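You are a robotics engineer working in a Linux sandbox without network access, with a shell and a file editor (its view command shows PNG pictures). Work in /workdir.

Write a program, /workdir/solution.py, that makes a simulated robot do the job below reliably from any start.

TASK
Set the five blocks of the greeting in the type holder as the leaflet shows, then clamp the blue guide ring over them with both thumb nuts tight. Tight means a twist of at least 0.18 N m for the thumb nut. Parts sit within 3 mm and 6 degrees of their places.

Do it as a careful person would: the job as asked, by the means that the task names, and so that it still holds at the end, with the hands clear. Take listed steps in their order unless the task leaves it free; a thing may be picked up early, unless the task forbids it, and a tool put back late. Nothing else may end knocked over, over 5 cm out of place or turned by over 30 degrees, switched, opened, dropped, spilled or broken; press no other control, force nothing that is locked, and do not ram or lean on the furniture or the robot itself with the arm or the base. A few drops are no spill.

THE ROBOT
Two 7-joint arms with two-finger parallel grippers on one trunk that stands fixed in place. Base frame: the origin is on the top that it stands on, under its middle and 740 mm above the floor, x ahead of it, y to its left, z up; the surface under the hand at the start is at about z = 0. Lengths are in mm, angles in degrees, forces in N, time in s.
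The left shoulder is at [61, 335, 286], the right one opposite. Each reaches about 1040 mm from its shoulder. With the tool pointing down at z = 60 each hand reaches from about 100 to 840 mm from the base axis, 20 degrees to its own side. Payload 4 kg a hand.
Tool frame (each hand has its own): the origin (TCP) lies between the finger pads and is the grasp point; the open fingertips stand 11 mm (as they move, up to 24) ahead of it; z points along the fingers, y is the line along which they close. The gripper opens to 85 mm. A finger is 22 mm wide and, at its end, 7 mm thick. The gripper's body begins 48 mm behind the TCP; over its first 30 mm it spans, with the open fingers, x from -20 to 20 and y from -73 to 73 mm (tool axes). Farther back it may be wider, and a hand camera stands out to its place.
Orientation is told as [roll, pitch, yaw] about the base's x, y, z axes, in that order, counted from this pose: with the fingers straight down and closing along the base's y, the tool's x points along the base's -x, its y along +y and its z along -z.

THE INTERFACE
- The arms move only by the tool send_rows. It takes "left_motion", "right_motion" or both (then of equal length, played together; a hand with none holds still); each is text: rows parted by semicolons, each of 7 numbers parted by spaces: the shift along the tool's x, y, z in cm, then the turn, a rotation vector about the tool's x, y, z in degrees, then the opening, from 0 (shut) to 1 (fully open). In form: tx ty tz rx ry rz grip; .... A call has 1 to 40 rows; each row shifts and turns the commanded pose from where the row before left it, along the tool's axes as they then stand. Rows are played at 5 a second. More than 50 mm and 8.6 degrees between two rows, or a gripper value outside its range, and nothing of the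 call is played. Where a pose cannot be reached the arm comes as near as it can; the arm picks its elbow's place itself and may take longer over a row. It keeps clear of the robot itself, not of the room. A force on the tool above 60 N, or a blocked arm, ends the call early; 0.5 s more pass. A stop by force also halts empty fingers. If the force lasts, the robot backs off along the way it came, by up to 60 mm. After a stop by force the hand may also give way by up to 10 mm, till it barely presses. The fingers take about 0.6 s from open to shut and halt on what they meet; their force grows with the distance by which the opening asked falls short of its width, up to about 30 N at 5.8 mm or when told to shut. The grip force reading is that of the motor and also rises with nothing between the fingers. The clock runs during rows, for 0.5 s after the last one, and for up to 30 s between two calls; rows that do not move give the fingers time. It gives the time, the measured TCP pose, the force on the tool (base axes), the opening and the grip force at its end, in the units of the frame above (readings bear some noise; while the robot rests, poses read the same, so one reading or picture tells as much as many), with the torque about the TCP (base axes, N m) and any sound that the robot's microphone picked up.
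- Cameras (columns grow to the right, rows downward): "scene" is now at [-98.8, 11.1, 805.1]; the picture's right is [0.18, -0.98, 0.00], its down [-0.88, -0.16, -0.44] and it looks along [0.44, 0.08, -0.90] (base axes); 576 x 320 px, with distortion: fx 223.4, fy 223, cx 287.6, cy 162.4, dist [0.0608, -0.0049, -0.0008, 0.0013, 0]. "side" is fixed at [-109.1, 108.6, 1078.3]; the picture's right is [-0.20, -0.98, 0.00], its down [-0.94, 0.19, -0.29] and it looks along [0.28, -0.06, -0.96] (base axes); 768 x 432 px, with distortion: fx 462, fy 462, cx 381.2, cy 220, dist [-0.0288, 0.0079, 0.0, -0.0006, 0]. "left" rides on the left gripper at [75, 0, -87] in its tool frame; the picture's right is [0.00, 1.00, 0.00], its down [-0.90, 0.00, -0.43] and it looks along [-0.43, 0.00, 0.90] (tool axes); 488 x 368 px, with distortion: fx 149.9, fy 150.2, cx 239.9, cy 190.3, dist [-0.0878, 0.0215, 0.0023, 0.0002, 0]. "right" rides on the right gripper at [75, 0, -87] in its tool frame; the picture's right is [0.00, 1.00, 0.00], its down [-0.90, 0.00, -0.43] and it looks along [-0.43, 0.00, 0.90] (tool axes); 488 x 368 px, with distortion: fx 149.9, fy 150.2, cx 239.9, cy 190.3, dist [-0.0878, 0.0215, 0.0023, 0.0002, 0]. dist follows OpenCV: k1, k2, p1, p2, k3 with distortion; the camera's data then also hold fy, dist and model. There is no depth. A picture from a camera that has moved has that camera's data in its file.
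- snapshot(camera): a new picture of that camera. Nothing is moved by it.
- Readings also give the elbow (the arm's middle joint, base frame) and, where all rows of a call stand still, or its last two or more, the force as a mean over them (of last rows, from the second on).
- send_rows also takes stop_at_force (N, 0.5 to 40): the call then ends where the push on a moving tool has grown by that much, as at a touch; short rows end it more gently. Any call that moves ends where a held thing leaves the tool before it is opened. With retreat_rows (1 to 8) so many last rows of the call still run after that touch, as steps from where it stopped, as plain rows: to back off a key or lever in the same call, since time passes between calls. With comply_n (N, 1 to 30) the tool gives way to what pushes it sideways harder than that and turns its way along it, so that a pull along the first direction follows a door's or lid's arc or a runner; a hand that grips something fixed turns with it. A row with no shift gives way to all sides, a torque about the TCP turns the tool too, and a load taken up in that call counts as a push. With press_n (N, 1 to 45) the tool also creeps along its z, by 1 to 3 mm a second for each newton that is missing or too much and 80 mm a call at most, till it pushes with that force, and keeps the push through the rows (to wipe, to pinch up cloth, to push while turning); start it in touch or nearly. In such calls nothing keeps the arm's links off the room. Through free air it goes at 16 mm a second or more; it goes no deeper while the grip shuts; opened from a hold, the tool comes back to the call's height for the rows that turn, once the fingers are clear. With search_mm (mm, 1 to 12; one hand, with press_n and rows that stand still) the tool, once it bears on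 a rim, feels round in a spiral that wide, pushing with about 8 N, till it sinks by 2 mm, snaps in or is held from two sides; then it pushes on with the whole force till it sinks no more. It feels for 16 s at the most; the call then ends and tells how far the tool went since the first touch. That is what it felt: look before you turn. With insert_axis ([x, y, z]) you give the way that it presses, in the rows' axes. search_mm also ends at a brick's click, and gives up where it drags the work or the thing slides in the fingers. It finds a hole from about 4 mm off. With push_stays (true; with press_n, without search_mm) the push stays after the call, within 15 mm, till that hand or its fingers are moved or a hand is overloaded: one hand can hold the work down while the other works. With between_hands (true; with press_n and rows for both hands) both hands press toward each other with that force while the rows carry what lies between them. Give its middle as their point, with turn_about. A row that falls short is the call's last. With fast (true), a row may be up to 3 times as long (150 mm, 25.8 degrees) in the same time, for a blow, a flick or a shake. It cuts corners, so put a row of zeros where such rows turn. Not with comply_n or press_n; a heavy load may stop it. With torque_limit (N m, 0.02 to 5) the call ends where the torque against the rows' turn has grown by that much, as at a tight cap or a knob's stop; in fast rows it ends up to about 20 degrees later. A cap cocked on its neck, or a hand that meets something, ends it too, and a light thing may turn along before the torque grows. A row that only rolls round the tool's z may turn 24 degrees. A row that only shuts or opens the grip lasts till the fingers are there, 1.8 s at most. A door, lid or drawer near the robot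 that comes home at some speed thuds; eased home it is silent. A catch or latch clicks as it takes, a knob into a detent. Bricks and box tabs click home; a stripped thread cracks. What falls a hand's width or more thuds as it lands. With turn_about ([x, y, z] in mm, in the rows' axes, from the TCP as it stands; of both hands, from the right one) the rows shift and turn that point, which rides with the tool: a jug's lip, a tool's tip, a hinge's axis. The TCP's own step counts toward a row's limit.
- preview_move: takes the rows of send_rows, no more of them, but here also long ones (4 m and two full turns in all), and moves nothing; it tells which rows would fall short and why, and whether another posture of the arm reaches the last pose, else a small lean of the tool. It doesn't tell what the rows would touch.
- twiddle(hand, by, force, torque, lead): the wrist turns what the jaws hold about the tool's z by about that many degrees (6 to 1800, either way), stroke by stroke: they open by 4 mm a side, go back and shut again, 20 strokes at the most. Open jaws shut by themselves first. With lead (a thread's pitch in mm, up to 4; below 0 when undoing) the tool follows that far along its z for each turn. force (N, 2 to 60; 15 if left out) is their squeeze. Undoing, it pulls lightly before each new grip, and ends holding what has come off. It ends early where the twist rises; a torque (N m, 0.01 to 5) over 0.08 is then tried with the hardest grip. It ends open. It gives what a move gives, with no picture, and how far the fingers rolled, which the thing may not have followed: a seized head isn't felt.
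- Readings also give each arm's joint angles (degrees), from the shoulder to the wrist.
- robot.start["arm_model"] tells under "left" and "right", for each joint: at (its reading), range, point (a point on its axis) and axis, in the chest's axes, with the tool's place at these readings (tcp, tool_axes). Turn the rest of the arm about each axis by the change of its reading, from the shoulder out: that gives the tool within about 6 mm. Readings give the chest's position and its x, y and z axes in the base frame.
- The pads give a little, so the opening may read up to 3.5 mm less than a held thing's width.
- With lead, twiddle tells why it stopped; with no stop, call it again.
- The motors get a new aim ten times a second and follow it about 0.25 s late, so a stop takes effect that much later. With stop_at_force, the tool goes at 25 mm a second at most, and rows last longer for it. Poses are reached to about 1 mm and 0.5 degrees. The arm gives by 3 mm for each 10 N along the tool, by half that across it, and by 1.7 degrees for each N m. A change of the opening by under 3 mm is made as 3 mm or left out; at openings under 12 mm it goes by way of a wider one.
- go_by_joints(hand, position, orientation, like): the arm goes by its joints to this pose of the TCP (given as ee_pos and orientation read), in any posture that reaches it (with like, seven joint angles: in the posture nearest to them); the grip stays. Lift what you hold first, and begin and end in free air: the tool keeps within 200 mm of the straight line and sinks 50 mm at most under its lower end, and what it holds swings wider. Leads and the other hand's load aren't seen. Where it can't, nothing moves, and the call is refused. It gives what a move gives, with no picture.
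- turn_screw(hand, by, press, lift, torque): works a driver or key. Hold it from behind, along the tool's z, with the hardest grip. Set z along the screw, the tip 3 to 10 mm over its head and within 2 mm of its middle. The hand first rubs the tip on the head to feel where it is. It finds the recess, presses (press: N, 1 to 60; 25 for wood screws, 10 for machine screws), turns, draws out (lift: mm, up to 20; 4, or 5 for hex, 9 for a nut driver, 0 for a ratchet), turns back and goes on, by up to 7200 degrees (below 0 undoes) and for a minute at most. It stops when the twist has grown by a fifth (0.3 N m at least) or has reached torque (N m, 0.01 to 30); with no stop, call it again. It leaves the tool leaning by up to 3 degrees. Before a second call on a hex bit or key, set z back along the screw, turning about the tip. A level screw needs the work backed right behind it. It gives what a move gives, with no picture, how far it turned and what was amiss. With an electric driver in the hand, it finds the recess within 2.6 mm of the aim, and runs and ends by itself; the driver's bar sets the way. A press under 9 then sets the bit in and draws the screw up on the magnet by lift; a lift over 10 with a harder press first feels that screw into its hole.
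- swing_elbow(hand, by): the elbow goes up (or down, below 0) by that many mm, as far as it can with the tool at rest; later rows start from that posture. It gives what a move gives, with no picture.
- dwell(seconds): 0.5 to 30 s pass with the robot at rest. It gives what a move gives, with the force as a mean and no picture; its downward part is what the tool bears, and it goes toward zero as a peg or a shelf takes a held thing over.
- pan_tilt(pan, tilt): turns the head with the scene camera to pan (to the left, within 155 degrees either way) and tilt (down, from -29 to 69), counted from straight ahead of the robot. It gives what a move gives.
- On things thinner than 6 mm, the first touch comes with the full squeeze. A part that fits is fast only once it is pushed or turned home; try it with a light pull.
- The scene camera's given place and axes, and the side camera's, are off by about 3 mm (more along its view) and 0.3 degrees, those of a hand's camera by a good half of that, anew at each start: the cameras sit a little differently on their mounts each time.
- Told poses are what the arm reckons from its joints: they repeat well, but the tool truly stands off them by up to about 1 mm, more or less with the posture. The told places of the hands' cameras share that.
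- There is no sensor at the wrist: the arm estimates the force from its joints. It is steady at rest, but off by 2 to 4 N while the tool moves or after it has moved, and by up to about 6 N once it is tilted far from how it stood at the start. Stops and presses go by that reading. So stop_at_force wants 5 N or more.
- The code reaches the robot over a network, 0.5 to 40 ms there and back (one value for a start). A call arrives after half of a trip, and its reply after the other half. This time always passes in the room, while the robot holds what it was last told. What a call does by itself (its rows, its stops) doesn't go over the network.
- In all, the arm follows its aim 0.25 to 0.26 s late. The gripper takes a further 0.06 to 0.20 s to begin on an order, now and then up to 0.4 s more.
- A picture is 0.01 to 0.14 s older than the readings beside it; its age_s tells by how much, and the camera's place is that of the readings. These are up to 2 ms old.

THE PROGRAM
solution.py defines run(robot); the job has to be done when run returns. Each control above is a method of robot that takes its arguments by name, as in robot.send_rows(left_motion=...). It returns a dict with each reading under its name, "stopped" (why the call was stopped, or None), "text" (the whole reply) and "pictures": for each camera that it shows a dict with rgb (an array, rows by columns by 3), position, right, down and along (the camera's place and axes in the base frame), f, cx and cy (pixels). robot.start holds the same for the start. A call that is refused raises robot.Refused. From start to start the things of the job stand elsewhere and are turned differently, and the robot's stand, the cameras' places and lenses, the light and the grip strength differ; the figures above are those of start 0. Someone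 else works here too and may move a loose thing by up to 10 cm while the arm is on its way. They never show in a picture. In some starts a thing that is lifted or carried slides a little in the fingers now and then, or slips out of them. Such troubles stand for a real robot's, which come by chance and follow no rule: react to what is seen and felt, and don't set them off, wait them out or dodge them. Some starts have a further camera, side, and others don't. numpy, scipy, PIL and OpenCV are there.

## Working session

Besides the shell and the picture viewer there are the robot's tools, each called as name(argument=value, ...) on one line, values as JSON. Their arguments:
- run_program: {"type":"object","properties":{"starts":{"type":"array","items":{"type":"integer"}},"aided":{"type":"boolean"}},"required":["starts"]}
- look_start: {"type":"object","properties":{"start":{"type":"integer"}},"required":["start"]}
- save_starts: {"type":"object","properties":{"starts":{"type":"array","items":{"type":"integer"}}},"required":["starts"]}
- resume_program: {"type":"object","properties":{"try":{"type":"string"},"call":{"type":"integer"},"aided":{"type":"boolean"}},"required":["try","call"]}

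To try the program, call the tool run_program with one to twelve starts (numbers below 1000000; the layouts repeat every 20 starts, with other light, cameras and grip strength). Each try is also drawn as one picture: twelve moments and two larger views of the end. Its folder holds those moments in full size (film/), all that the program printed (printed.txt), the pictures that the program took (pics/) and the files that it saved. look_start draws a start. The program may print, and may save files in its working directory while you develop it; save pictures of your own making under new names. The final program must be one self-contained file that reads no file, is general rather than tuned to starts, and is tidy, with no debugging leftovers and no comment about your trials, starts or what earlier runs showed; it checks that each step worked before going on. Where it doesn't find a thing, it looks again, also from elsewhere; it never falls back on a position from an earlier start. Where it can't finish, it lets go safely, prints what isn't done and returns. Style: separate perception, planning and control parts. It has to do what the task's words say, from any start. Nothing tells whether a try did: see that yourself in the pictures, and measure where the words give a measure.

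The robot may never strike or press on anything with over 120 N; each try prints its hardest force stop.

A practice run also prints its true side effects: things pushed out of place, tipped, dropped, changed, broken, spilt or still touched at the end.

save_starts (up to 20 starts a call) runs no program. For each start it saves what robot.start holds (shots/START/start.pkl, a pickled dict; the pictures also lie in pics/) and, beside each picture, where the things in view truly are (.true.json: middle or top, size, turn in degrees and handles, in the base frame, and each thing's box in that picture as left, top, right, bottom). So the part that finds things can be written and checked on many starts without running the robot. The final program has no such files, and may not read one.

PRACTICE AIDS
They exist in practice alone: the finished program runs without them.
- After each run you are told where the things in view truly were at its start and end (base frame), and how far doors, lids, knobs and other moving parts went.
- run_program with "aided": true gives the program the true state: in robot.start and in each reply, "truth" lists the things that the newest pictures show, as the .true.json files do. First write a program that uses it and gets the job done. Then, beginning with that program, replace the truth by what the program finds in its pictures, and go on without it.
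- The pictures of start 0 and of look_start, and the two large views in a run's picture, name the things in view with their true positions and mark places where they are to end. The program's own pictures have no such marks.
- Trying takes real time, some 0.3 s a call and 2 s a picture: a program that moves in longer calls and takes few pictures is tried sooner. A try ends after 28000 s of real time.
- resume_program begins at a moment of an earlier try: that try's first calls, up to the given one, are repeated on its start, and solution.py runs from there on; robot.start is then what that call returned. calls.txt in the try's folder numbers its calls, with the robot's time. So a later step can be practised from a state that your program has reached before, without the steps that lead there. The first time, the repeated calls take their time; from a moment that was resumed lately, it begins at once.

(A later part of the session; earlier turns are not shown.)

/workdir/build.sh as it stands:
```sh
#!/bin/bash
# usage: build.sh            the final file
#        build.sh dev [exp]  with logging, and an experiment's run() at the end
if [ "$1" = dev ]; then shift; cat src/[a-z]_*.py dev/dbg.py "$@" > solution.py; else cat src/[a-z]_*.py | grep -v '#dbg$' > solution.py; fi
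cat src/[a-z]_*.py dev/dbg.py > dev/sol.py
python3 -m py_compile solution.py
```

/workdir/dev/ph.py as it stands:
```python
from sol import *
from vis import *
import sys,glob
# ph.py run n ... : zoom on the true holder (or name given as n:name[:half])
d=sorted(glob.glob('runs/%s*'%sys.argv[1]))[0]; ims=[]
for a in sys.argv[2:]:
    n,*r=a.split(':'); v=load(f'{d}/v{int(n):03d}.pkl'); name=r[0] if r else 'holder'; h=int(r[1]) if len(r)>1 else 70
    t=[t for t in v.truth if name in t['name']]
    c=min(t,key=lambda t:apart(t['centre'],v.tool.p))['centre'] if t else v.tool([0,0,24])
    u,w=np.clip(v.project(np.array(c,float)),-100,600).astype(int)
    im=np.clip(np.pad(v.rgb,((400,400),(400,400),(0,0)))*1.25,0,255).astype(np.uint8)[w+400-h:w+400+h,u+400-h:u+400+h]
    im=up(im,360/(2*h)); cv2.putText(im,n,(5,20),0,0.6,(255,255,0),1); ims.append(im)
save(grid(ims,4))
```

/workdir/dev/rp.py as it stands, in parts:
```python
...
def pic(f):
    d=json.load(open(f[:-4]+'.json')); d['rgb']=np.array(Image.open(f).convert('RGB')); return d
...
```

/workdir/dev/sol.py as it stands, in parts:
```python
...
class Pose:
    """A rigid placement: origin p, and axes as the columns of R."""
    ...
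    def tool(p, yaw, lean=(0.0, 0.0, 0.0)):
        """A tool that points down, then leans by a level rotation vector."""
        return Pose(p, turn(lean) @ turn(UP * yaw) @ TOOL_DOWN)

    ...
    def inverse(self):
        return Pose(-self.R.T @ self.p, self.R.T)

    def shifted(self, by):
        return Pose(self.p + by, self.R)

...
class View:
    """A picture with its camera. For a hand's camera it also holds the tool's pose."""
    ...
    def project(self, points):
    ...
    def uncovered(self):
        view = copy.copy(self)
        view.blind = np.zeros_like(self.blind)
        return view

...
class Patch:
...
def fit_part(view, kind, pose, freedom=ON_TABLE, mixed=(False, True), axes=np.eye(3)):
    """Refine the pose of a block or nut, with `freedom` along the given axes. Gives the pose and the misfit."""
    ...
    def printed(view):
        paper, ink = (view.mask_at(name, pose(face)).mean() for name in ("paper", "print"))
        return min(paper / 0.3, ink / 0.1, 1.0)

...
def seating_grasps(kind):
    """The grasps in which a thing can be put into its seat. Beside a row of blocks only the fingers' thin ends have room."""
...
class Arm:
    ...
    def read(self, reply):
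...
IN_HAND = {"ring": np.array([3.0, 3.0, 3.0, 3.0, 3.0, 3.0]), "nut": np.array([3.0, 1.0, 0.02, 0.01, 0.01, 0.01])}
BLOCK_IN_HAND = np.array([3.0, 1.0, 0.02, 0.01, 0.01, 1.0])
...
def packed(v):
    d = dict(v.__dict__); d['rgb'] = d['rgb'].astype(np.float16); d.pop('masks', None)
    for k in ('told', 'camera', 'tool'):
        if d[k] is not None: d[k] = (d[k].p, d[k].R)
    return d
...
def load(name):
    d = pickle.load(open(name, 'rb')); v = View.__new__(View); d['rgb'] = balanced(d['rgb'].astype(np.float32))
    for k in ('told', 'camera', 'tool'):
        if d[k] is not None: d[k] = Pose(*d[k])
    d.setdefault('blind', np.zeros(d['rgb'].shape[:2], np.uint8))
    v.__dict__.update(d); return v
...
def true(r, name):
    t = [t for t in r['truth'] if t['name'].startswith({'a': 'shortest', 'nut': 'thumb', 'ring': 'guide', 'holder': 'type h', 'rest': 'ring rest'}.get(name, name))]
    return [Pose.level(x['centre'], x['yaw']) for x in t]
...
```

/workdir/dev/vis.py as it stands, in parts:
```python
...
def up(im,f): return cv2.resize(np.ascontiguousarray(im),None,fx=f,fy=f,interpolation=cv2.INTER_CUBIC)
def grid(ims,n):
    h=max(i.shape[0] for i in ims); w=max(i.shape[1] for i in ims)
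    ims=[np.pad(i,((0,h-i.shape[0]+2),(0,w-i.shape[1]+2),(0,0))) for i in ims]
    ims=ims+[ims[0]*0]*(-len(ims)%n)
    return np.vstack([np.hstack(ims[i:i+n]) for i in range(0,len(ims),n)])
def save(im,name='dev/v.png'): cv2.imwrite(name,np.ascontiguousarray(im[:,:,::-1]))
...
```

View /workdir/dev/v1.png

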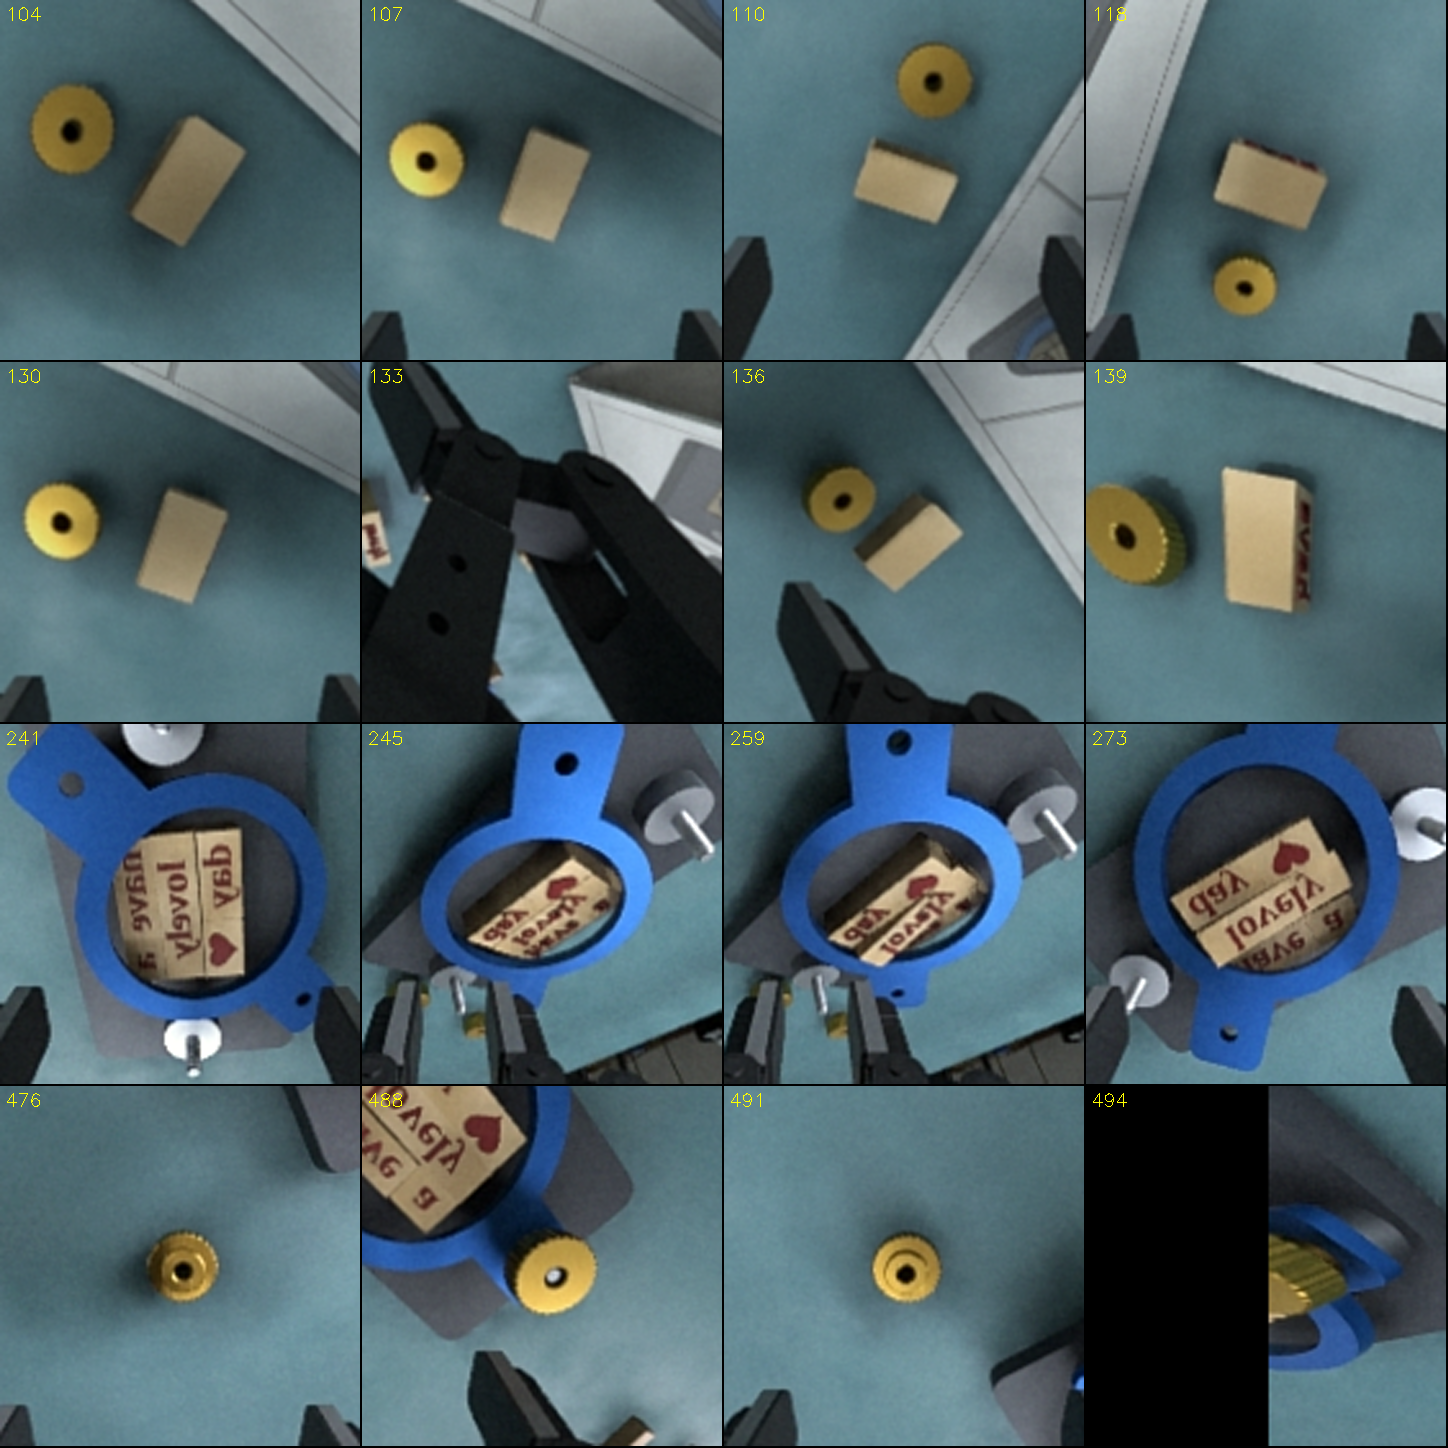

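View /workdir/dev/v2.png

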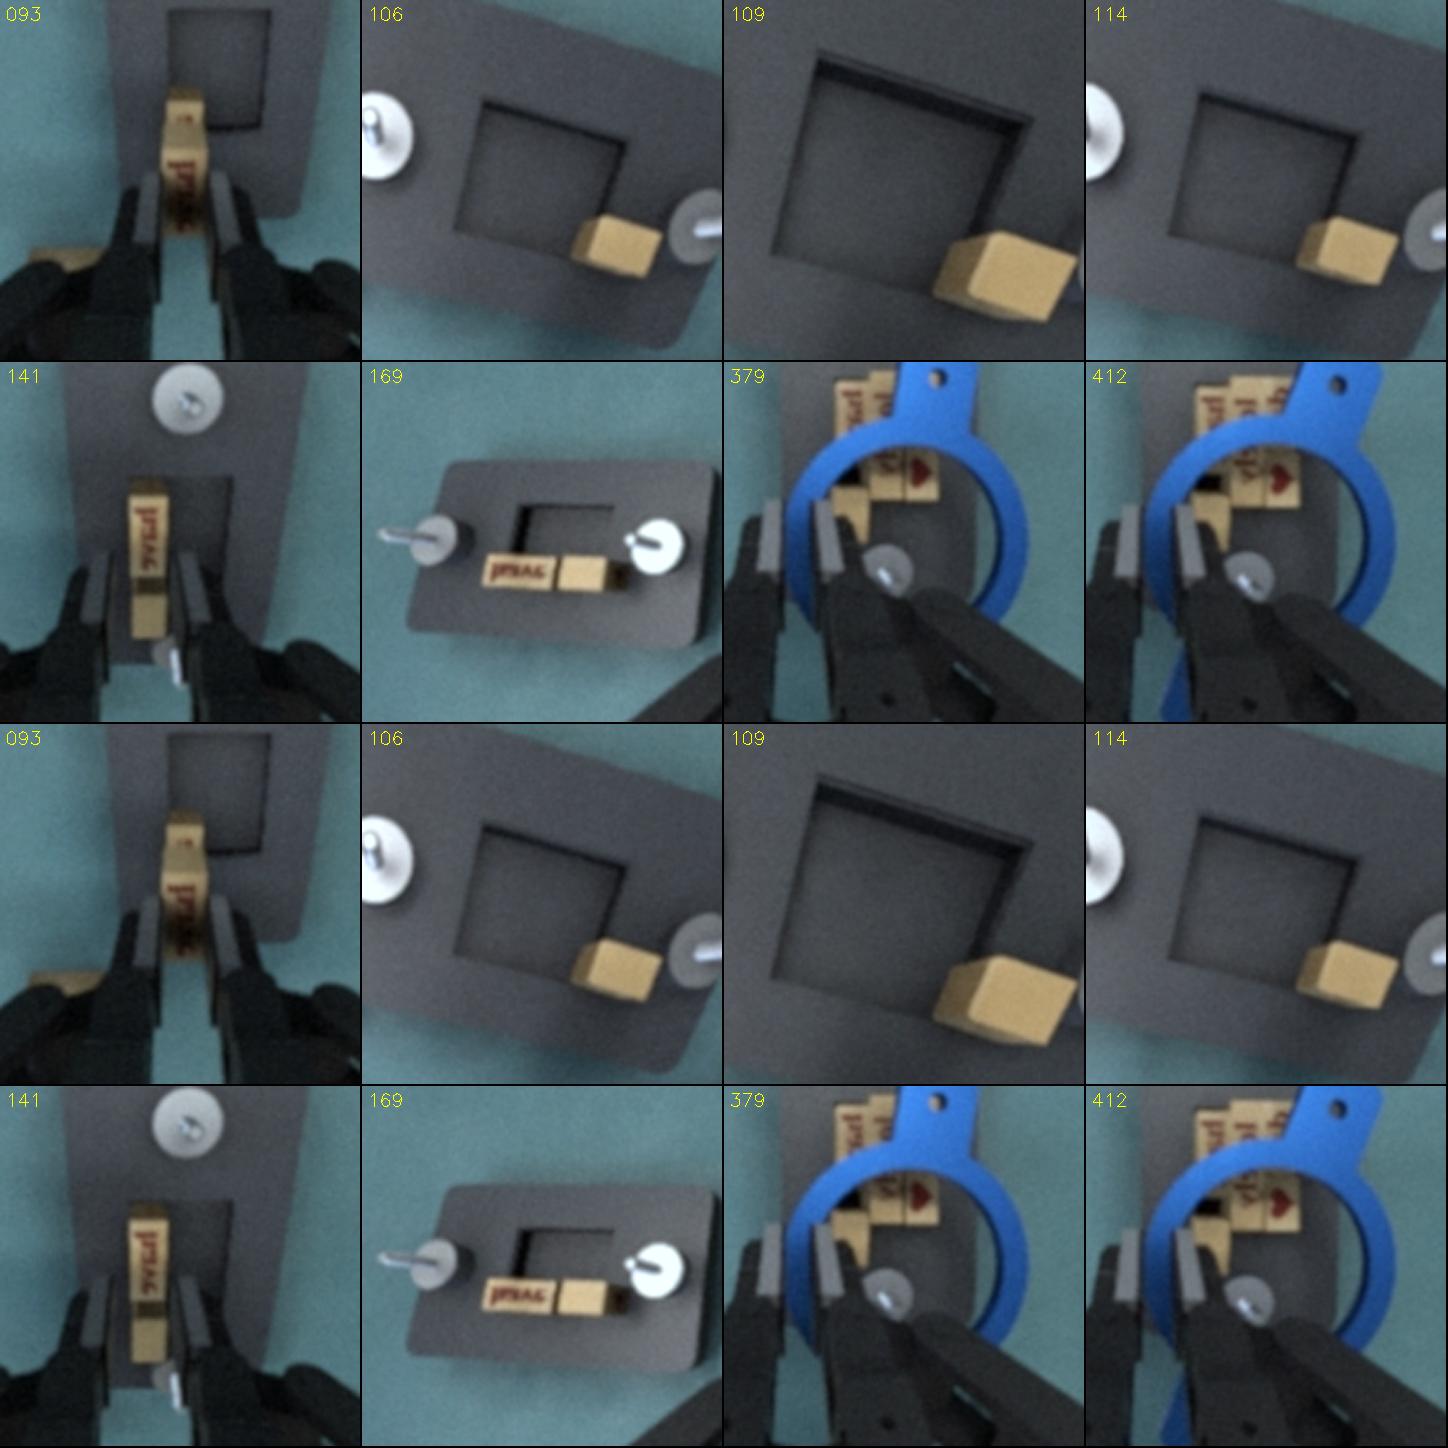

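```bash
cd /workdir; for d in runs/012* runs/013* runs/016*; do echo "== $d"; grep -E "peck|wiggle|in hand (nut|ring)" $d/printed.txt | cut -c1-90 | awk '{printf "%s | ", $0} /in hand/{printf "\n"}' | sed 's/  */ /g' | cut -c1-420; done 2>&1 | head -90
```

```text
== runs/012_start1
 [204] in hand ring [-0.16 -0.04 -0.12 0.25 -0.14 0.69] 1.0 | 
 [209] in hand ring [ 0.05 0.08 0.05 0.02 0.05 -0.09] 1.0 | 
 [214] peck (0, 0) [-0.2 -0.3 -0.8 -0.3 -0.2 0.1] | [228] in hand nut [ 0.24 -0.16 0.01 -0. 0. 0. ] 0.124 | 
 [236] in hand nut [-0.4 0.38 0.01 0. 0. -0. ] 0.118 | 
 [243] peck (0, 0) [-0.3 -0.2 6.7 -0.1 0.2 0.2] | [258] in hand nut [-0.1 0.13 0.03 0. 0. 0. ] 0.102 | 
 [263] in hand nut [0.07 0.09 0.03 0. 0. 0. ] 0.119 | 
 [270] peck (0, 0) [-0.1 -0.4 6.6 0.1 0.1 -0.2] | 
== runs/013_start2
 [200] in hand ring [-1.09 0.21 0.15 0.37 -0.25 -2.3 ] 1.0 | 
 [205] in hand ring [-0.05 -0.26 0.85 0.01 0.53 0.1 ] 0.945 | 
 [211] peck (0, 0) [-0.4 -0. -0.9 -0.3 0. -0.2] | [225] in hand nut [-0.03 0.43 0.01 0. -0. -0. ] 0.14 | 
 [230] in hand nut [ 0.02 -0.16 0.01 0. -0. -0. ] 0.173 | 
 [237] peck (0, 0) [ 0.4 0.3 14. -0.1 0.2 -0. ] | [240] peck (0.6, 0) [-0.4 -0.9 6.9 -0.1 0.1 -0. ] | [261] in hand nut [-0.02 0.44 0. 0. 0. 0. ] 0.182 | 
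 [269] in hand nut [ 0.17 -0.07 0.01 0. -0. 0. ] 0.22 | 
 [274] peck (0, 0) [-0.2 -0.6 6.5 -0.1 0.2 -0.1] | 
== runs/013_start3
 [456] in hand ring [ 0.45 0.77 0.65 0.39 0.3 -2.06] 0.924 | 
 [461] in hand ring [-0.01 0.18 1.17 -0.49 0.24 0.21] 0.946 | 
 [468] peck (0, 0) [ 0.2 0. -0.7 0.1 0. -0.2] | [482] in hand nut [-0.17 0.78 0.01 0. -0. -0. ] 0.159 | 
 [490] in hand nut [ 0.3 0.12 0.01 0. -0. -0. ] 0.145 | 
 [495] peck (0, 0) [ 0.7 0.4 7.3 0.2 -0. 0.2] | [516] in hand nut [ 0.21 0.79 0.01 0. -0. 0. ] 0.142 | 
 [521] in hand nut [ 0.09 -0.06 0. 0. -0. 0. ] 0.135 | 
 [528] peck (0, 0) [ 0.6 0.1 13.2 0.4 0.1 -0.3] | [531] peck (0.6, 0) [ 0.3 0.1 13.7 0.4 0.1 -0.3] | [534] peck (-0.6, 0) [-0.4 -0.2 13.7 0.4 0.1 -0.3] | [537] peck (0, 0.6) [ 1.7 -0.5 6.7 0.4 0.1 -0.3] | 
== runs/013_start4
 [185] in hand ring [-0.22 0.25 0.24 0.57 0.23 1.76] 1.0 | 
 [190] in hand ring [-0.04 -0.1 0.34 0.36 -0.63 -0.23] 1.0 | 
 [194] peck (0, 0) [-0.3 0.4 6.2 0.7 -0.1 0.2] | [197] wiggle (0.6, 0) [-0.3 -0.3 6.1 0.6 -0.3 0.4] | [200] wiggle (-0.6, 0) [-0.1 0.6 6.6 0.3 -0.1 -0. ] | [203] wiggle (0, 0.6) [-0.7 -0.3 6.2 0.4 -0.2 0.4] | [206] wiggle (0, -0.6) [0.4 1.1 6.4 0.2 0. 0.1] | [209] wiggle (0.9, 0.9) [-0.4 -0.6 6.7 0.6 -0.1 0.5] | [212] wiggle (-0.9, -0.9) [ 0.2 1.2 5.9 0.2 -0.3 -0. ] | [215] wiggle (0.9, -0.9) [ 0.6 0.8 6.4 0.1 -0.1 0
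== runs/013_start5
 [259] in hand ring [ 1.17 0.33 -0.08 -0.3 0.49 -1.97] 0.968 | 
 [264] in hand ring [-0.12 0.11 0.19 0.05 -0.89 0.2 ] 0.978 | 
 [270] peck (0, 0) [ 0.6 -0. -0.7 -0.1 -0.3 -0.3] | [286] in hand nut [ 2.96 0.34 0.02 -0. 0. 0. ] 0.095 | 
 [312] in hand nut [ 0.54 0.23 0.02 0. 0. -0. ] 0.11 | 
 [320] in hand nut [ 0. 0.31 0.02 0. 0. -0. ] 0.131 | 
 [324] peck (0, 0) [ 0.9 0. 14.1 -0. -0.1 0. ] | [327] peck (0.6, 0) [ 1.8 -0.2 6.9 -0. -0.2 -0.1] | [348] in hand nut [0.84 0.31 0.03 0. 0. 0. ] 0.117 | 
 [353] in hand nut [0.03 0.06 0.03 0. 0. 0. ] 0.13 | 
 [358] peck (0, 0) [ 0.4 -0.2 14.1 0.3 -0. 0.1] | [361] peck (0.6, 0) [ 1.1 -0.5 6.8 0.2 -0.1 0.1] | 
== runs/016_start16
== runs/016_start7
 [223] in hand ring [ 6.68 0.85 -1.28 0.01 0.87 0.04] 0.708 | 
 [228] in hand ring [3.43 0.01 4.36 7.39 2.1 2.77] 0.781 | 
 [303] in hand ring [ -0.76 0.43 -0. -12.96 -10.78 2.02] 0.648 | 
 [308] in hand ring [-0.11 0.24 0.28 0.17 -1.04 0.01] 0.659 | 
 [315] peck (0, 0) [-0.2 -0.4 13.8 -0.4 -0.4 0.3] | [318] peck (0.6, 0) [ 0.7 0.1 14.8 -0. -0. 0.3] | [321] peck (-0.6, 0) [-0.5 -0.7 14.3 -0.1 0. 0.3] | [325] peck (0, 0.6) [ 1.6 -0.4 6.2 -0.3 -0.8 0.3] | [328] wiggle (0.6, 0) [ 1.3 0.2 6.3 -0.4 -0.3 0.6] | [331] wiggle (-0.6, 0) [ 1.1 -0.2 6.7 -0.2 -0.2 0.7] | [334] wiggle (0, 0.6) [ 1.6 -0.3 6.7 -0.2 -0.3 0.3] | [337] wiggle (0, -0.6) [ 1.4 0.4 6.8 -0.2 -0.2 0.7] 
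 [370] in hand ring [ 0.06 -0.22 -0.25 0.12 0.3 0.06] 0.957 | 
 [376] peck (0, 0) [ 0.3 0.1 -0.5 0. -0. -0.1] | [390] in hand nut [ 1.5 0.86 0.03 0. 0. -0. ] 0.112 | 
 [400] in hand nut [-0.07 0.47 0.01 0. 0. -0. ] 0.144 | 
 [405] in hand nut [-0.06 0.4 0.03 0. 0. -0. ] 0.107 | 
 [412] peck (0, 0) [ 0. 0.1 13.6 -0.2 -0.1 0.1] | [415] peck (0.6, 0) [ 0.9 -0.6 13.8 -0.2 -0.1 0.1] | [418] peck (-0.6, 0) [-0.9 0.5 13.6 -0.2 -0.1 0.1] | [421] peck (0, 0.6) [ 0. -0.4 13.6 -0.2 -0.1 0.1] | [424] peck (0, -0.6) [ 0.4 0.6 13.5 -0.2 -0.1 0.1] | [427] peck (0.9, 0.9) [ 0.8 -1.3 6.4 -0. -0.1 0. ] | 
== runs/016_start8
 [316] in hand ring [ 0.3 0.33 0.37 0.09 -0.24 2.43] 0.967 | 
 [321] in hand ring [ 0.09 -0.21 0.4 -0.14 0.76 -0.06] 0.946 | 
 [329] peck (0, 0) [-0.3 0.7 4.5 -0.1 -0.2 0. ] | [332] wiggle (0.6, 0) [-1.2 0.8 4.2 -0.1 -0.3 -0.1] | [335] wiggle (-0.6, 0) [-0.2 0.5 4. 0.3 -0.3 0. ] | [338] wiggle (0, 0.6) [-0.9 0.5 3.7 0.1 -0.3 0. ] | [341] wiggle (0, -0.6) [-1.1 0.5 3.5 0.3 -0.5 0. ] | [344] wiggle (0.9, 0.9) [-0.4 1.3 3.7 0.2 -0. -0.1] | [347] wiggle (-0.9, -0.9) [-0.9 -0.3 3.6 0.5 -0.2 0. ] | [350] wiggle (0.9, -0.9) [-1. -0.2 4. 0.4 0.1 0.
 [382] in hand ring [-6.81 1.18 -1.98 4.32 -2.24 1.28] 0.564 | 
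 [407] in hand ring [-3.73 1.15 -2.42 0.73 0.08 0.33] 0.518 | 
 [415] in hand ring [-4.33 1.43 -2.57 1.6 -0.4 0.71] 0.506 | 
 [448] in hand ring [ 0.83 0.46 -0.36 0.53 -0.49 -0.55] 0.644 | 
 [453] in hand ring [-4.78 0.65 2.19 2.8 -3.72 5.69] 0.607 | 
 [460] peck (0, 0) [ 0. 0.9 3.1 0.3 -0.6 0.1] | [463] wiggle (0.6, 0) [-0.7 1.2 2.3 0.2 -0.2 0.3] | [465] wiggle (-0.6, 0) [ 0.3 1.3 1.7 0.2 -0. 0.2] | [479] in hand nut [-0.32 0.19 0.01 0. -0. 0. ] 0.121 | 
 [487] in hand nut [ 0.23 -0.01 0. 0. -0. 0. ] 0.142 | 
 [496] peck (0, 0) [ 1.1 0.9 7.3 0.5 -0.1 0.1] | 
== runs/016_start9
 [257] in hand ring [-0.6 -0.3 0.08 -0.62 0.35 0.56] 1.0 | 
 [262] in hand ring [ 0.05 -0.01 0. -0.11 -0.97 0.49] 1.0 | 
 [267] peck (0, 0) [ 0.1 0.9 1.1 -0.1 0.4 0.2] | [282] in hand nut [-0.48 -0.25 0.02 -0. 0. 0. ] 0.13 | 
 [287] in hand nut [ 0.12 -0.21 0.02 -0. 0. -0. ] 0.122 | 
 [295] peck (0, 0) [-0.3 0.4 6.9 0.2 0.2 0.1] | [315] in hand nut [-0.14 -0.43 0.02 -0. 0. 0. ] 0.103 | 
 [320] in hand nut [0.07 0.11 0.02 0. 0. 0. ] 0.13 | 
 [326] peck (0, 0) [-0.5 0.2 6.8 -0.1 0. -0.1] | 
```

```bash
cd /workdir; cat > dev/t9.py <<'E'
from sol import *
import json,glob
for s in range(0,20,2):
    t=json.load(open(glob.glob(f'shots/{s}/pics/*scene.true.json')[0]))
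    t=t if isinstance(t,list) else t.get('things',t)
    r=[x for x in t if 'rest' in x['name'] or 'guide' in x['name']]
    print(s,[(x['name'],x.get('centre'),x.get('size'),x.get('yaw')) for x in r])
v=load('runs/016_start7/v476.pkl'); print(v.truth)
E
python3 dev/t9.py; python3 dev/ph.py 016_start9 $(ls runs/016_start9/v*.pkl | sed 's/.*v\([0-9]*\).pkl/\1:rest/' | tail -22 | head -8) ; cp dev/v.png dev/v1.png; python3 dev/ph.py 016_start7 476:thumb:25 491:thumb:25 497:thumb:25 500:thumb:25 503:thumb:25 506:thumb:25 509:thumb:25 512:thumb:25 515:thumb:25 519:thumb:25 522:thumb:25 525:thumb:25
```

```text
0 [('guide ring', [267.0, -141.0, 15.0], [148.0, 90.0, 6.0], -101.0), ('ring rest', [267.0, -141.0, 6.0], [60.0, 100.0, 12.0], -101.0)]
2 [('guide ring', [391.0, -212.0, 15.0], [148.0, 90.0, 6.0], -86.0), ('ring rest', [391.0, -212.0, 6.0], [60.0, 100.0, 12.0], -86.0)]
4 [('guide ring', [272.0, 202.0, 15.0], [148.0, 90.0, 6.0], -165.0), ('ring rest', [272.0, 202.0, 6.0], [60.0, 100.0, 12.0], -165.0)]
6 [('guide ring', [325.0, -252.0, 15.0], [148.0, 90.0, 6.0], -90.0), ('ring rest', [325.0, -252.0, 6.0], [60.0, 100.0, 12.0], -90.0)]
8 [('guide ring', [235.0, -26.0, 15.0], [148.0, 90.0, 6.0], -141.0), ('ring rest', [235.0, -26.0, 6.0], [60.0, 100.0, 12.0], -141.0)]
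10 [('guide ring', [193.0, -7.0, 15.0], [148.0, 90.0, 6.0], -146.0), ('ring rest', [193.0, -7.0, 6.0], [60.0, 100.0, 12.0], -146.0)]
12 [('guide ring', [238.0, 22.0, 15.0], [148.0, 90.0, 6.0], -124.0), ('ring rest', [238.0, 22.0, 6.0], [60.0, 100.0, 12.0], -124.0)]
14 [('guide ring', [488.0, -325.0, 15.0], [148.0, 90.0, 6.0], -45.0), ('ring rest', [488.0, -325.0, 6.0], [60.0, 100.0, 12.0], -45.0)]
16 [('guide ring', [208.0, 165.0, 15.0], [148.0, 90.0, 6.0], -108.0), ('ring rest', [208.0, 165.0, 6.0], [60.0, 100.0, 12.0], -108.0)]
18 [('guide ring', [396.0, -306.0, 15.0], [148.0, 90.0, 6.0], -92.0), ('ring rest', [396.0, -306.0, 6.0], [60.0, 100.0, 12.0], -92.0)]
[{'name': 'type holder', 'centre': [381.0, 293.0, 22.0], 'size': [156.0, 92.0, 44.0], 'yaw': -136.0, 'tilt': 0, 'foot_top_z': [0.0, 44.0]}, {'name': 'have type block', 'centre': [377.0, 310.0, 18.0], 'size': [36.0, 14.0, 23.0], 'yaw': 44.0, 'tilt': 0, 'foot_top_z': [6.0, 29.0]}, {'name': 'shortest type block', 'centre': [358.0, 291.0, 18.0], 'size': [18.0, 14.0, 23.0], 'yaw': 44.0, 'tilt': 0, 'foot_top_z': [6.0, 29.0]}, {'name': 'day type block', 'centre': [399.0, 291.0, 18.0], 'size': [31.0, 14.0, 23.0], 'yaw': 44.0, 'tilt': 0, 'foot_top_z': [6.0, 29.0]}, {'name': 'heart type block', 'centre': [380.0, 272.0, 18.0], 'size': [23.0, 14.0, 23.0], 'yaw': 44.0, 'tilt': 0, 'foot_top_z': [6.0, 29.0]}, {'name': 'lovely type block', 'centre': [381.0, 293.0, 18.0], 'size': [54.0, 14.0, 23.0], 'yaw': 44.0, 'tilt': 0, 'foot_top_z': [6.0, 29.0]}, {'name': 'guide ring', 'centre': [380.0, 294.0, 28.0], 'size': [148.0, 90.0, 6.0], 'yaw': -135.0, 'tilt': 0, 'foot_top_z': [25.0, 31.0]}, {'name': 'thumb nut', 'centre': [445.0, 424.0, 8.0], 'size': [26.0, 26.0, 15.0], 'yaw': 156.0, 'tilt': 180, 'foot_top_z': [0.0, 15.0]}, {'name': 'thumb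 nut', 'centre': [338.0, 252.0, 38.0], 'size': [26.0, 26.0, 15.0], 'yaw': -177.0, 'tilt': 0, 'foot_top_z': [31.0, 46.0]}, {'name': 'leaflet', 'centre': [605.0, 163.0, 133.0], 'size': [420.0, 193.0, 265.0], 'yaw': -131.0, 'tilt': 0, 'foot_top_z': [0.0, 265.0]}, {'name': 'ring rest', 'centre': [176.0, 158.0, 6.0], 'size': [60.0, 100.0, 12.0], 'yaw': -119.0, 'tilt': 0, 'foot_top_z': [0.0, 12.0]}]
```

View /workdir/dev/v1.png

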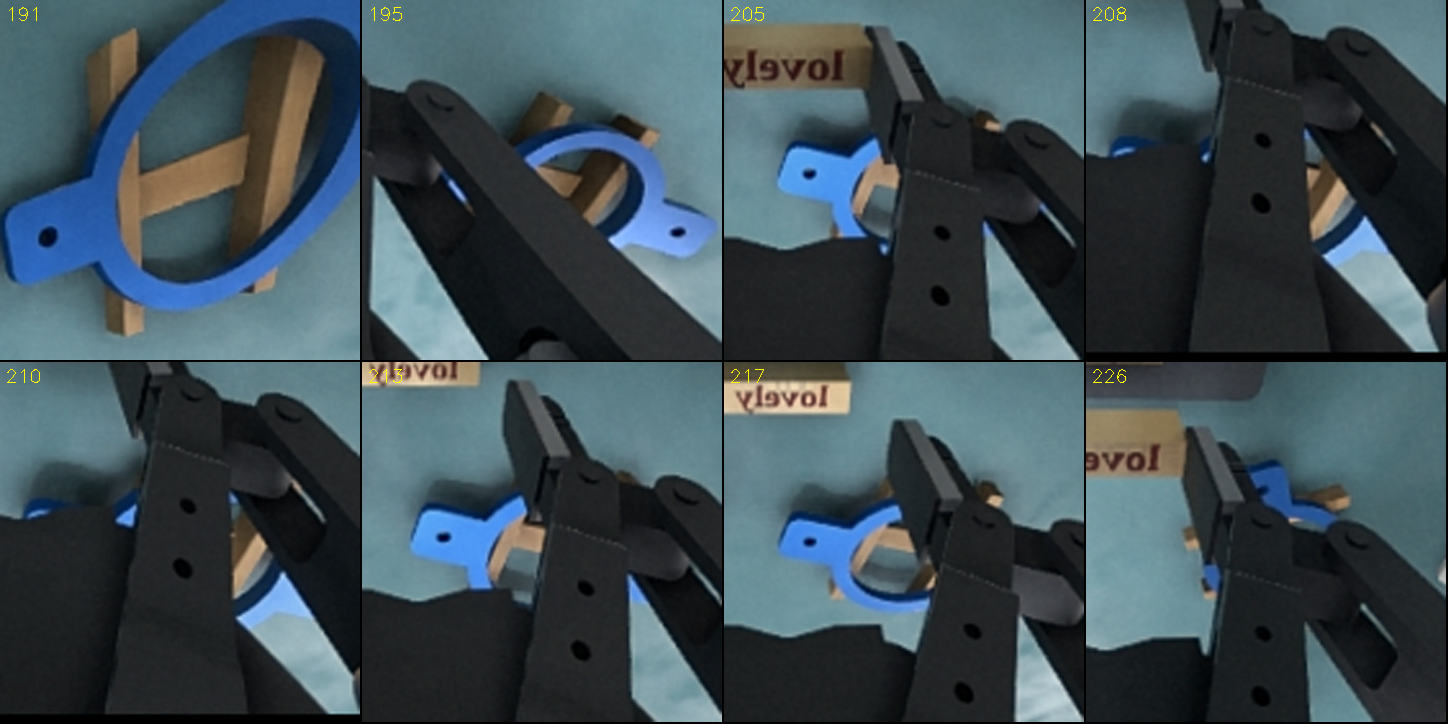

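View /workdir/dev/v.png

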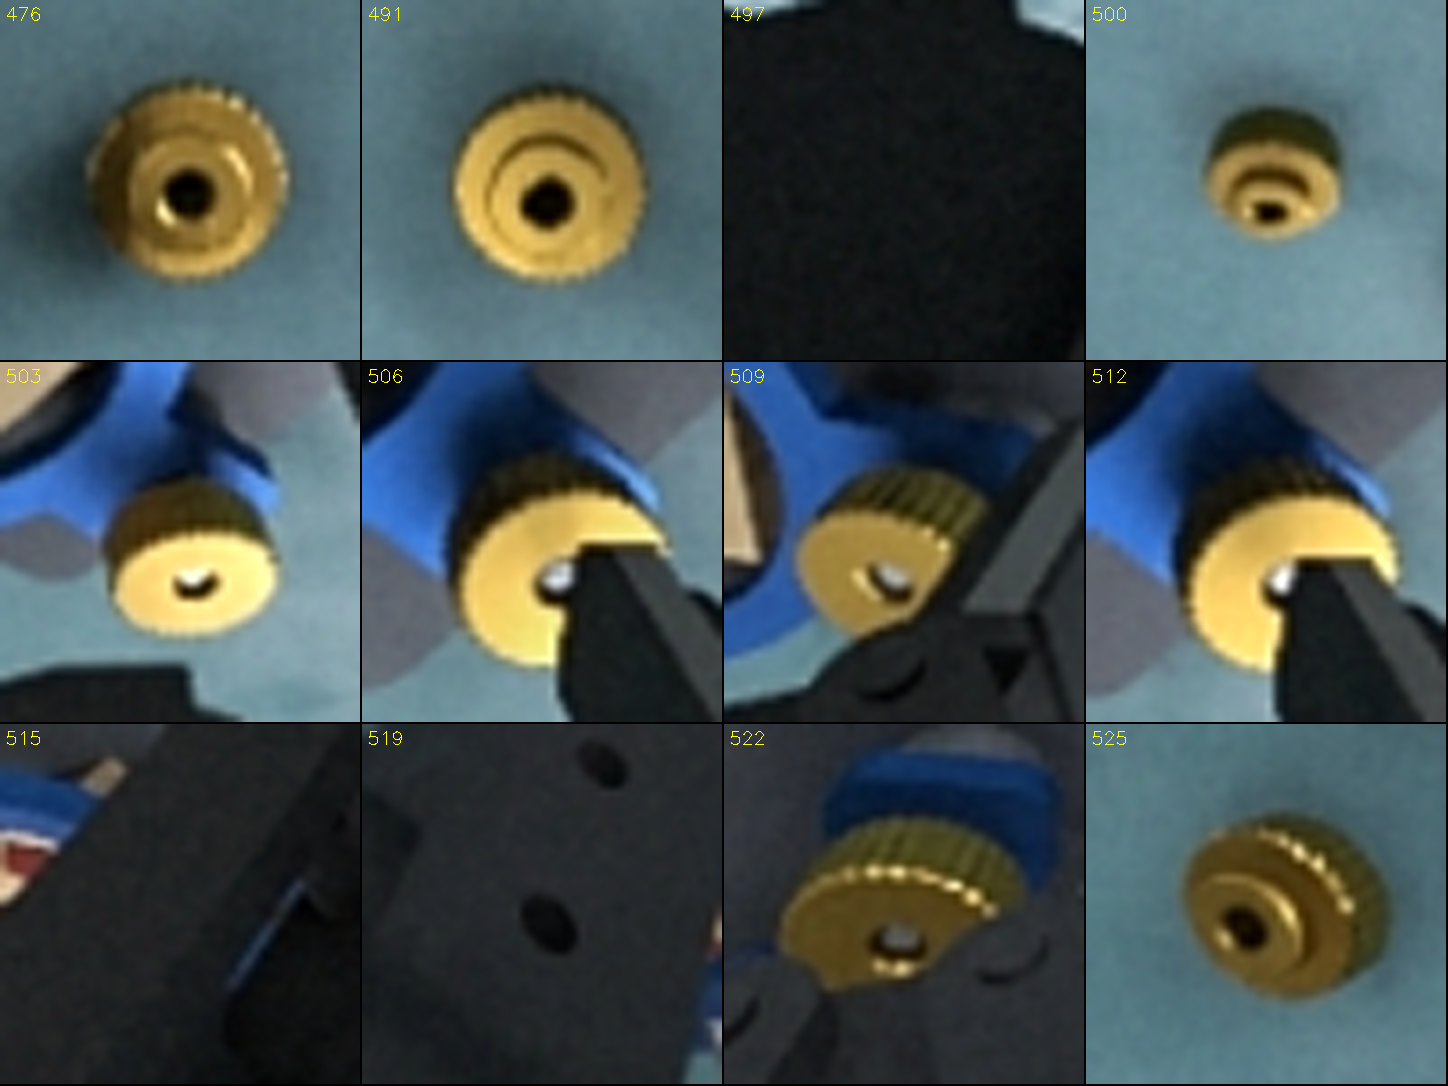

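```bash
cd /workdir; for d in runs/011_start0 runs/013_start2 runs/013_start3 runs/016_start16 runs/016_start7 runs/016_start8; do for n in $(grep "left the tool;" $d/printed.txt | grep STOP | sed 's/.*\[\([0-9]*\)\].*/\1/'); do echo "== $d $n"; grep -E "^ *($((n-4))|$((n-3))|$((n-2))|$((n-1))|$n)[ :.]" $d/calls.txt | cut -c1-110; done; done | head -70; grep -n "hint" runs/016_start9/printed.txt runs/013_start5/printed.txt | tail -12
```

```text
== runs/011_start0 254
250 401.2 s send_rows
251 402.5 s send_rows
252 402.5 s snapshot
253 403.9 s send_rows
254 405.0 s send_rows
== runs/011_start0 452
448 632.6 s snapshot
449 633.9 s send_rows
450 635.5 s send_rows
451 635.5 s preview_move
452 637.4 s send_rows
== runs/013_start2 127
123 164.1 s snapshot
124 165.5 s send_rows
125 167.0 s send_rows
126 167.0 s preview_move
127 168.8 s send_rows
== runs/013_start3 203
199 245.2 s send_rows
200 246.6 s send_rows
201 246.6 s snapshot
202 248.0 s send_rows
203 249.5 s send_rows
== runs/016_start16 100
96 131.0 s snapshot
97 132.3 s send_rows
98 133.8 s send_rows
99 133.9 s preview_move
100 134.9 s send_rows
== runs/016_start7 232
228 311.1 s snapshot
229 312.5 s send_rows
230 313.6 s send_rows
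231 314.8 s send_rows
232 317.4 s send_rows
== runs/016_start7 353
349 470.1 s send_rows
350 471.4 s send_rows
351 472.5 s send_rows
352 472.5 s preview_move
353 474.6 s send_rows
== runs/016_start7 392
388 515.6 s send_rows
389 516.7 s send_rows
390 516.7 s snapshot
391 518.1 s send_rows
392 519.8 s send_rows
== runs/016_start8 359
355 478.1 s send_rows
356 478.1 s preview_move
357 481.6 s send_rows
358 481.6 s snapshot
359 483.7 s send_rows
runs/016_start9/printed.txt:18:   [15] hint unknown [476. 237.  12.] 1 3.0
runs/016_start9/printed.txt:22:   [18] hint unknown [243. 416.  12.] 1 2.0
runs/016_start9/printed.txt:30:   [21] hint unknown [209. 610.  12.] 1 1.66
runs/013_start5/printed.txt:1:   [6] hint holder [450. 292.   0.] 1 1.85
runs/013_start5/printed.txt:4:   [9] hint unknown [502. 179.  12.] 1 2.0
runs/013_start5/printed.txt:11:   [12] hint unknown [422.  60.  12.] 1 2.0
runs/013_start5/printed.txt:17:   [15] hint ring [306. -33.  18.] 1 0.0
runs/013_start5/printed.txt:21:   [18] hint unknown [213. 192.  12.] 1 2.0
runs/013_start5/printed.txt:25:   [21] hint unknown [411. 398.  12.] 1 1.88
runs/013_start5/printed.txt:32:   [28] hint unknown [502. 179.  12.] 1 2.0
runs/013_start5/printed.txt:39:   [31] hint unknown [422.  60.  12.] 1 2.0
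runs/013_start5/printed.txt:268:   [299] hint holder [443. 292.   0.] 1 0.0
```

```bash
cd /workdir; ls runs/016_start8/pics | head -24 | tr '\n' ' '; ls runs/016_start8/pics | wc -l; grep -c snapshot runs/016_start8/calls.txt; cat runs/016_start8/pics/$(ls runs/016_start8/pics | grep json | sed -n 20p); echo; grep -E "in hand|grip " runs/016_start8/printed.txt | head -20; grep "identify" runs/016_start7/printed.txt | tail -12; cat dev/rp.py
```

```text
000_left.json 000_left.png 000_right.json 000_right.png 000_scene.json 000_scene.png 000_side.json 000_side.png 006_scene.json 006_scene.png 007_side.json 007_side.png 011_left.json 011_left.png 014_left.json 014_left.png 017_left.json 017_left.png 021_left.json 021_left.png 025_left.json 025_left.png 029_left.json 029_left.png 214
103
{"position": [209.3, 282.5, 144.0], "right": [0.8942, 0.4476, -0.0051], "down": [0.4476, -0.8938, 0.0268], "along": [0.0074, -0.0263, -0.9996], "f": 149.9, "cx": 239.9, "cy": 190.3, "fy": 150.2, "dist": [-0.0878, 0.0215, 0.0023, 0.0002, 0], "model": "radial", "age_s": 0.019}
   [43] grip a 13.9 [ 0.9  0.7 -0.1 -0.  -0.   0.1]
   [44] in hand a [ 0.19  0.48  0.    0.    0.   -0.82] 0.088
   [64] grip a 13.9 [-0.1 -0.2  0.4 -0.   0.1 -0.2]
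   [65] in hand a [ 0.01  0.58  0.    0.   -0.   -1.5 ] 0.168
   [70] in hand a [ 0.29 -0.1   0.01  0.   -0.   -0.26] 0.153
   [87] grip have 13.9 [-0.8 -0.7 -0.1  0.1  0.3 -0.5]
   [88] in hand have [ 1.87  0.37  0.    0.    0.   -0.23] 0.111
   [93] in hand have [ 1.2  -0.05  0.01 -0.    0.   -0.68] 0.187
   [121] grip have 13.9 [-1.4  0.  -0.6 -0.1  0.4  0. ]
   [122] in hand have [ 1.72  0.51  0.01  0.    0.   -0.95] 0.125
   [127] in hand have [ 0.48  0.1  -0.   -0.    0.   -0.2 ] 0.116
   [155] grip heart 14.5 [-0.6  0.3  0.   0.2  0.1  0.2]
   [156] in hand heart [ 0.28  0.94  0.    0.    0.   -2.47] 0.16
   [176] grip heart 13.9 [-0.4  0.4  0.6  0.3  0.1  0.4]
   [177] in hand heart [ 0.6   0.57  0.    0.   -0.   -2.18] 0.12
   [182] in hand heart [-0.37 -0.11  0.    0.   -0.   -0.17] 0.106
   [202] grip day 13.9 [ 0.4 -0.5  0.1  0.  -0.2  0.4]
   [203] in hand day [ 0.61  0.1   0.    0.   -0.   -0.05] 0.109
   [209] in hand day [ 0.56  0.21 -0.    0.    0.   -1.12] 0.106
   [230] grip lovely 54.5 [-0.6  0.4 -0.   0.2 -0.1 -0.3]
   [456] identify [451. 429.  12.] 158 [('nut', 0.24)]
   [463] identify [178. 161.  12.] 2411 [('have', 0.373), ('day', 0.394)]
   [466] identify [178. 161.  12.] 2401 [('have', 0.376), ('day', 0.362)]
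   [470] identify [172. 158.  12.] 2411 [('have', 0.33), ('day', 0.347)]
   [476] identify [452. 425.  12.] 181 [('nut', 0.248)]
   [488] identify [451. 416.  12.] 131 [('heart', 0.283), ('day', 0.318), ('nut', 0.38)]
   [491] identify [452. 427.  12.] 204 [('nut', 0.187)]
   [494] identify [183. 152.  12.] 2465 [('heart', 0.297), ('have', 0.368)]
   [503] identify [457. 419.  12.] 112 [('heart', 0.234), ('a', 0.292), ('nut', 0.299)]
   [506] identify [452. 416.  12.] 137 [('heart', 0.255), ('a', 0.342), ('nut', 0.346)]
   [512] identify [452. 415.  12.] 136 [('heart', 0.26), ('a', 0.281), ('nut', 0.346)]
   [528] identify [453. 428.  12.] 162 [('nut', 0.361)]
from sol import *
import glob,json,sys,os
from PIL import Image
def pic(f):
    d=json.load(open(f[:-4]+'.json')); d['rgb']=np.array(Image.open(f).convert('RGB')); return d
def fixed(d): return [(f,View(pic(f))) for f in sorted(glob.glob(d+'/pics/*_s*.png'))]
if __name__=='__main__':
    d=glob.glob('runs/%s*'%sys.argv[1])[0]
    F=fixed(d); w=World(find_leaflet([v for f,v in F[:2]]))
    for f,v in F[:2]: w.observe_table(v)
    for f,v in F[2:4]:
        print(f); w.observe(v); report(w)
    for n in sys.argv[2:]:
        print('view',n); before=set(map(id,w.things)); w.observe(load(f'{d}/v{int(n):03d}.pkl'))
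        for t in w.things:
            if id(t) not in before: print('      NEW',t.kind,ps(t.pose),t.radius)
```

```bash
cd /workdir; cat > dev/pairs.py <<'E'
from rp import *
import re
def snaps(d):
    calls=[int(l.split()[0]) for l in open(d+'/calls.txt') if 'snapshot' in l]
    files=[f for f in sorted(glob.glob(d+'/pics/*.png'),key=lambda f:int(os.path.basename(f).split('_')[0])) if not os.path.basename(f).startswith('000')]
    assert len(calls)==len(files),(d,len(calls),len(files))
    return dict(zip(calls,files))
def pairs(runs):
    for d in runs:
        S=snaps(d); last=None
        lines=open(d+'/printed.txt').read().split('\n')
        for i,l in enumerate(lines):
            m=re.match(r'\s*\[(\d+)\] in hand (\w+)',l)
            if not m: continue
            n,kind=int(m[1]),m[2]
            if ' grip ' in lines[i-1]: last=(n,kind); continue
            vs=[k for k in range(n,last[0],-1) if os.path.exists(f'{d}/v{k:03d}.pkl')]
            b=load(f'{d}/v{vs[-1]:03d}.pkl').uncovered()
            a=View(pic(S[last[0]]),opening=b.opening)
            a.tool=a.told@b.told.inverse()@b.tool; a.camera=a.tool@b.tool.inverse()@b.camera
            yield d,last[0],vs[-1],kind,a,b
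RUNS=sorted(glob.glob('runs/012*')+glob.glob('runs/013*')+glob.glob('runs/016*'))
E
cat > dev/t10.py <<'E'
from pairs import *
from vis import *
out=[]
for d,n,m,kind,a,b in pairs(RUNS):
    if kind=='ring': continue
    if kind=='nut': holds=[seating_grasps(kind)[0].tool.inverse()]
    else: holds=[g.tool.inverse() for g in seating_grasps(kind)[::2]]+[g.tool.inverse().shifted([0,0,-1.3]) for g in seating_grasps(kind)[-4::2]]
    F=IN_HAND.get(kind,BLOCK_IN_HAND)
    p,mis=min((fit_part(a,kind,a.tool@h,F,(True,True),a.tool.R) for h in holds),key=lambda f:f[1])
    out.append((d,n,m,kind,packed(a),packed(b),getattr(b,'truth',None),(a.tool.inverse()@p).p,(a.tool.inverse()@p).R))
pickle.dump(out,open('dev/pairs.pkl','wb')); print(len(out))
E
./build.sh dev; python3 dev/t10.py; cat > dev/t11.py <<'E'
from sol import *
from vis import *
def unpack(d):
    v=View.__new__(View); d=dict(d); d['rgb']=d['rgb'].astype(np.float32)
    for k in ('told','camera','tool'): d[k]=Pose(*d[k])
    v.__dict__.update(d); return v
P=[(d[5:],n,m,kind,unpack(a),unpack(b),t,Pose(p,R)) for d,n,m,kind,a,b,t,p,R in pickle.load(open('dev/pairs.pkl','rb'))]
def crop(v,c,h=36,f=2.4):
    u,w=v.project(c).astype(int); return up(np.clip(v.rgb*1.2,0,255).astype(np.uint8)[w-h:w+h,u-h:u+h],f)
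if __name__=='__main__':
    ims=[]
    for i,(d,n,m,kind,a,b,t,h) in enumerate(P):
        im=np.hstack([crop(a,a.tool(h.p)),crop(b,b.tool(h.p))]); cv2.putText(im,f'{i} {d[:3]}_{d[9:]} {m}',(3,14),0,0.45,(255,255,0),1); ims.append(im)
    save(grid(ims[::2],4))
E
python3 dev/t11.py
```

```text
64
```

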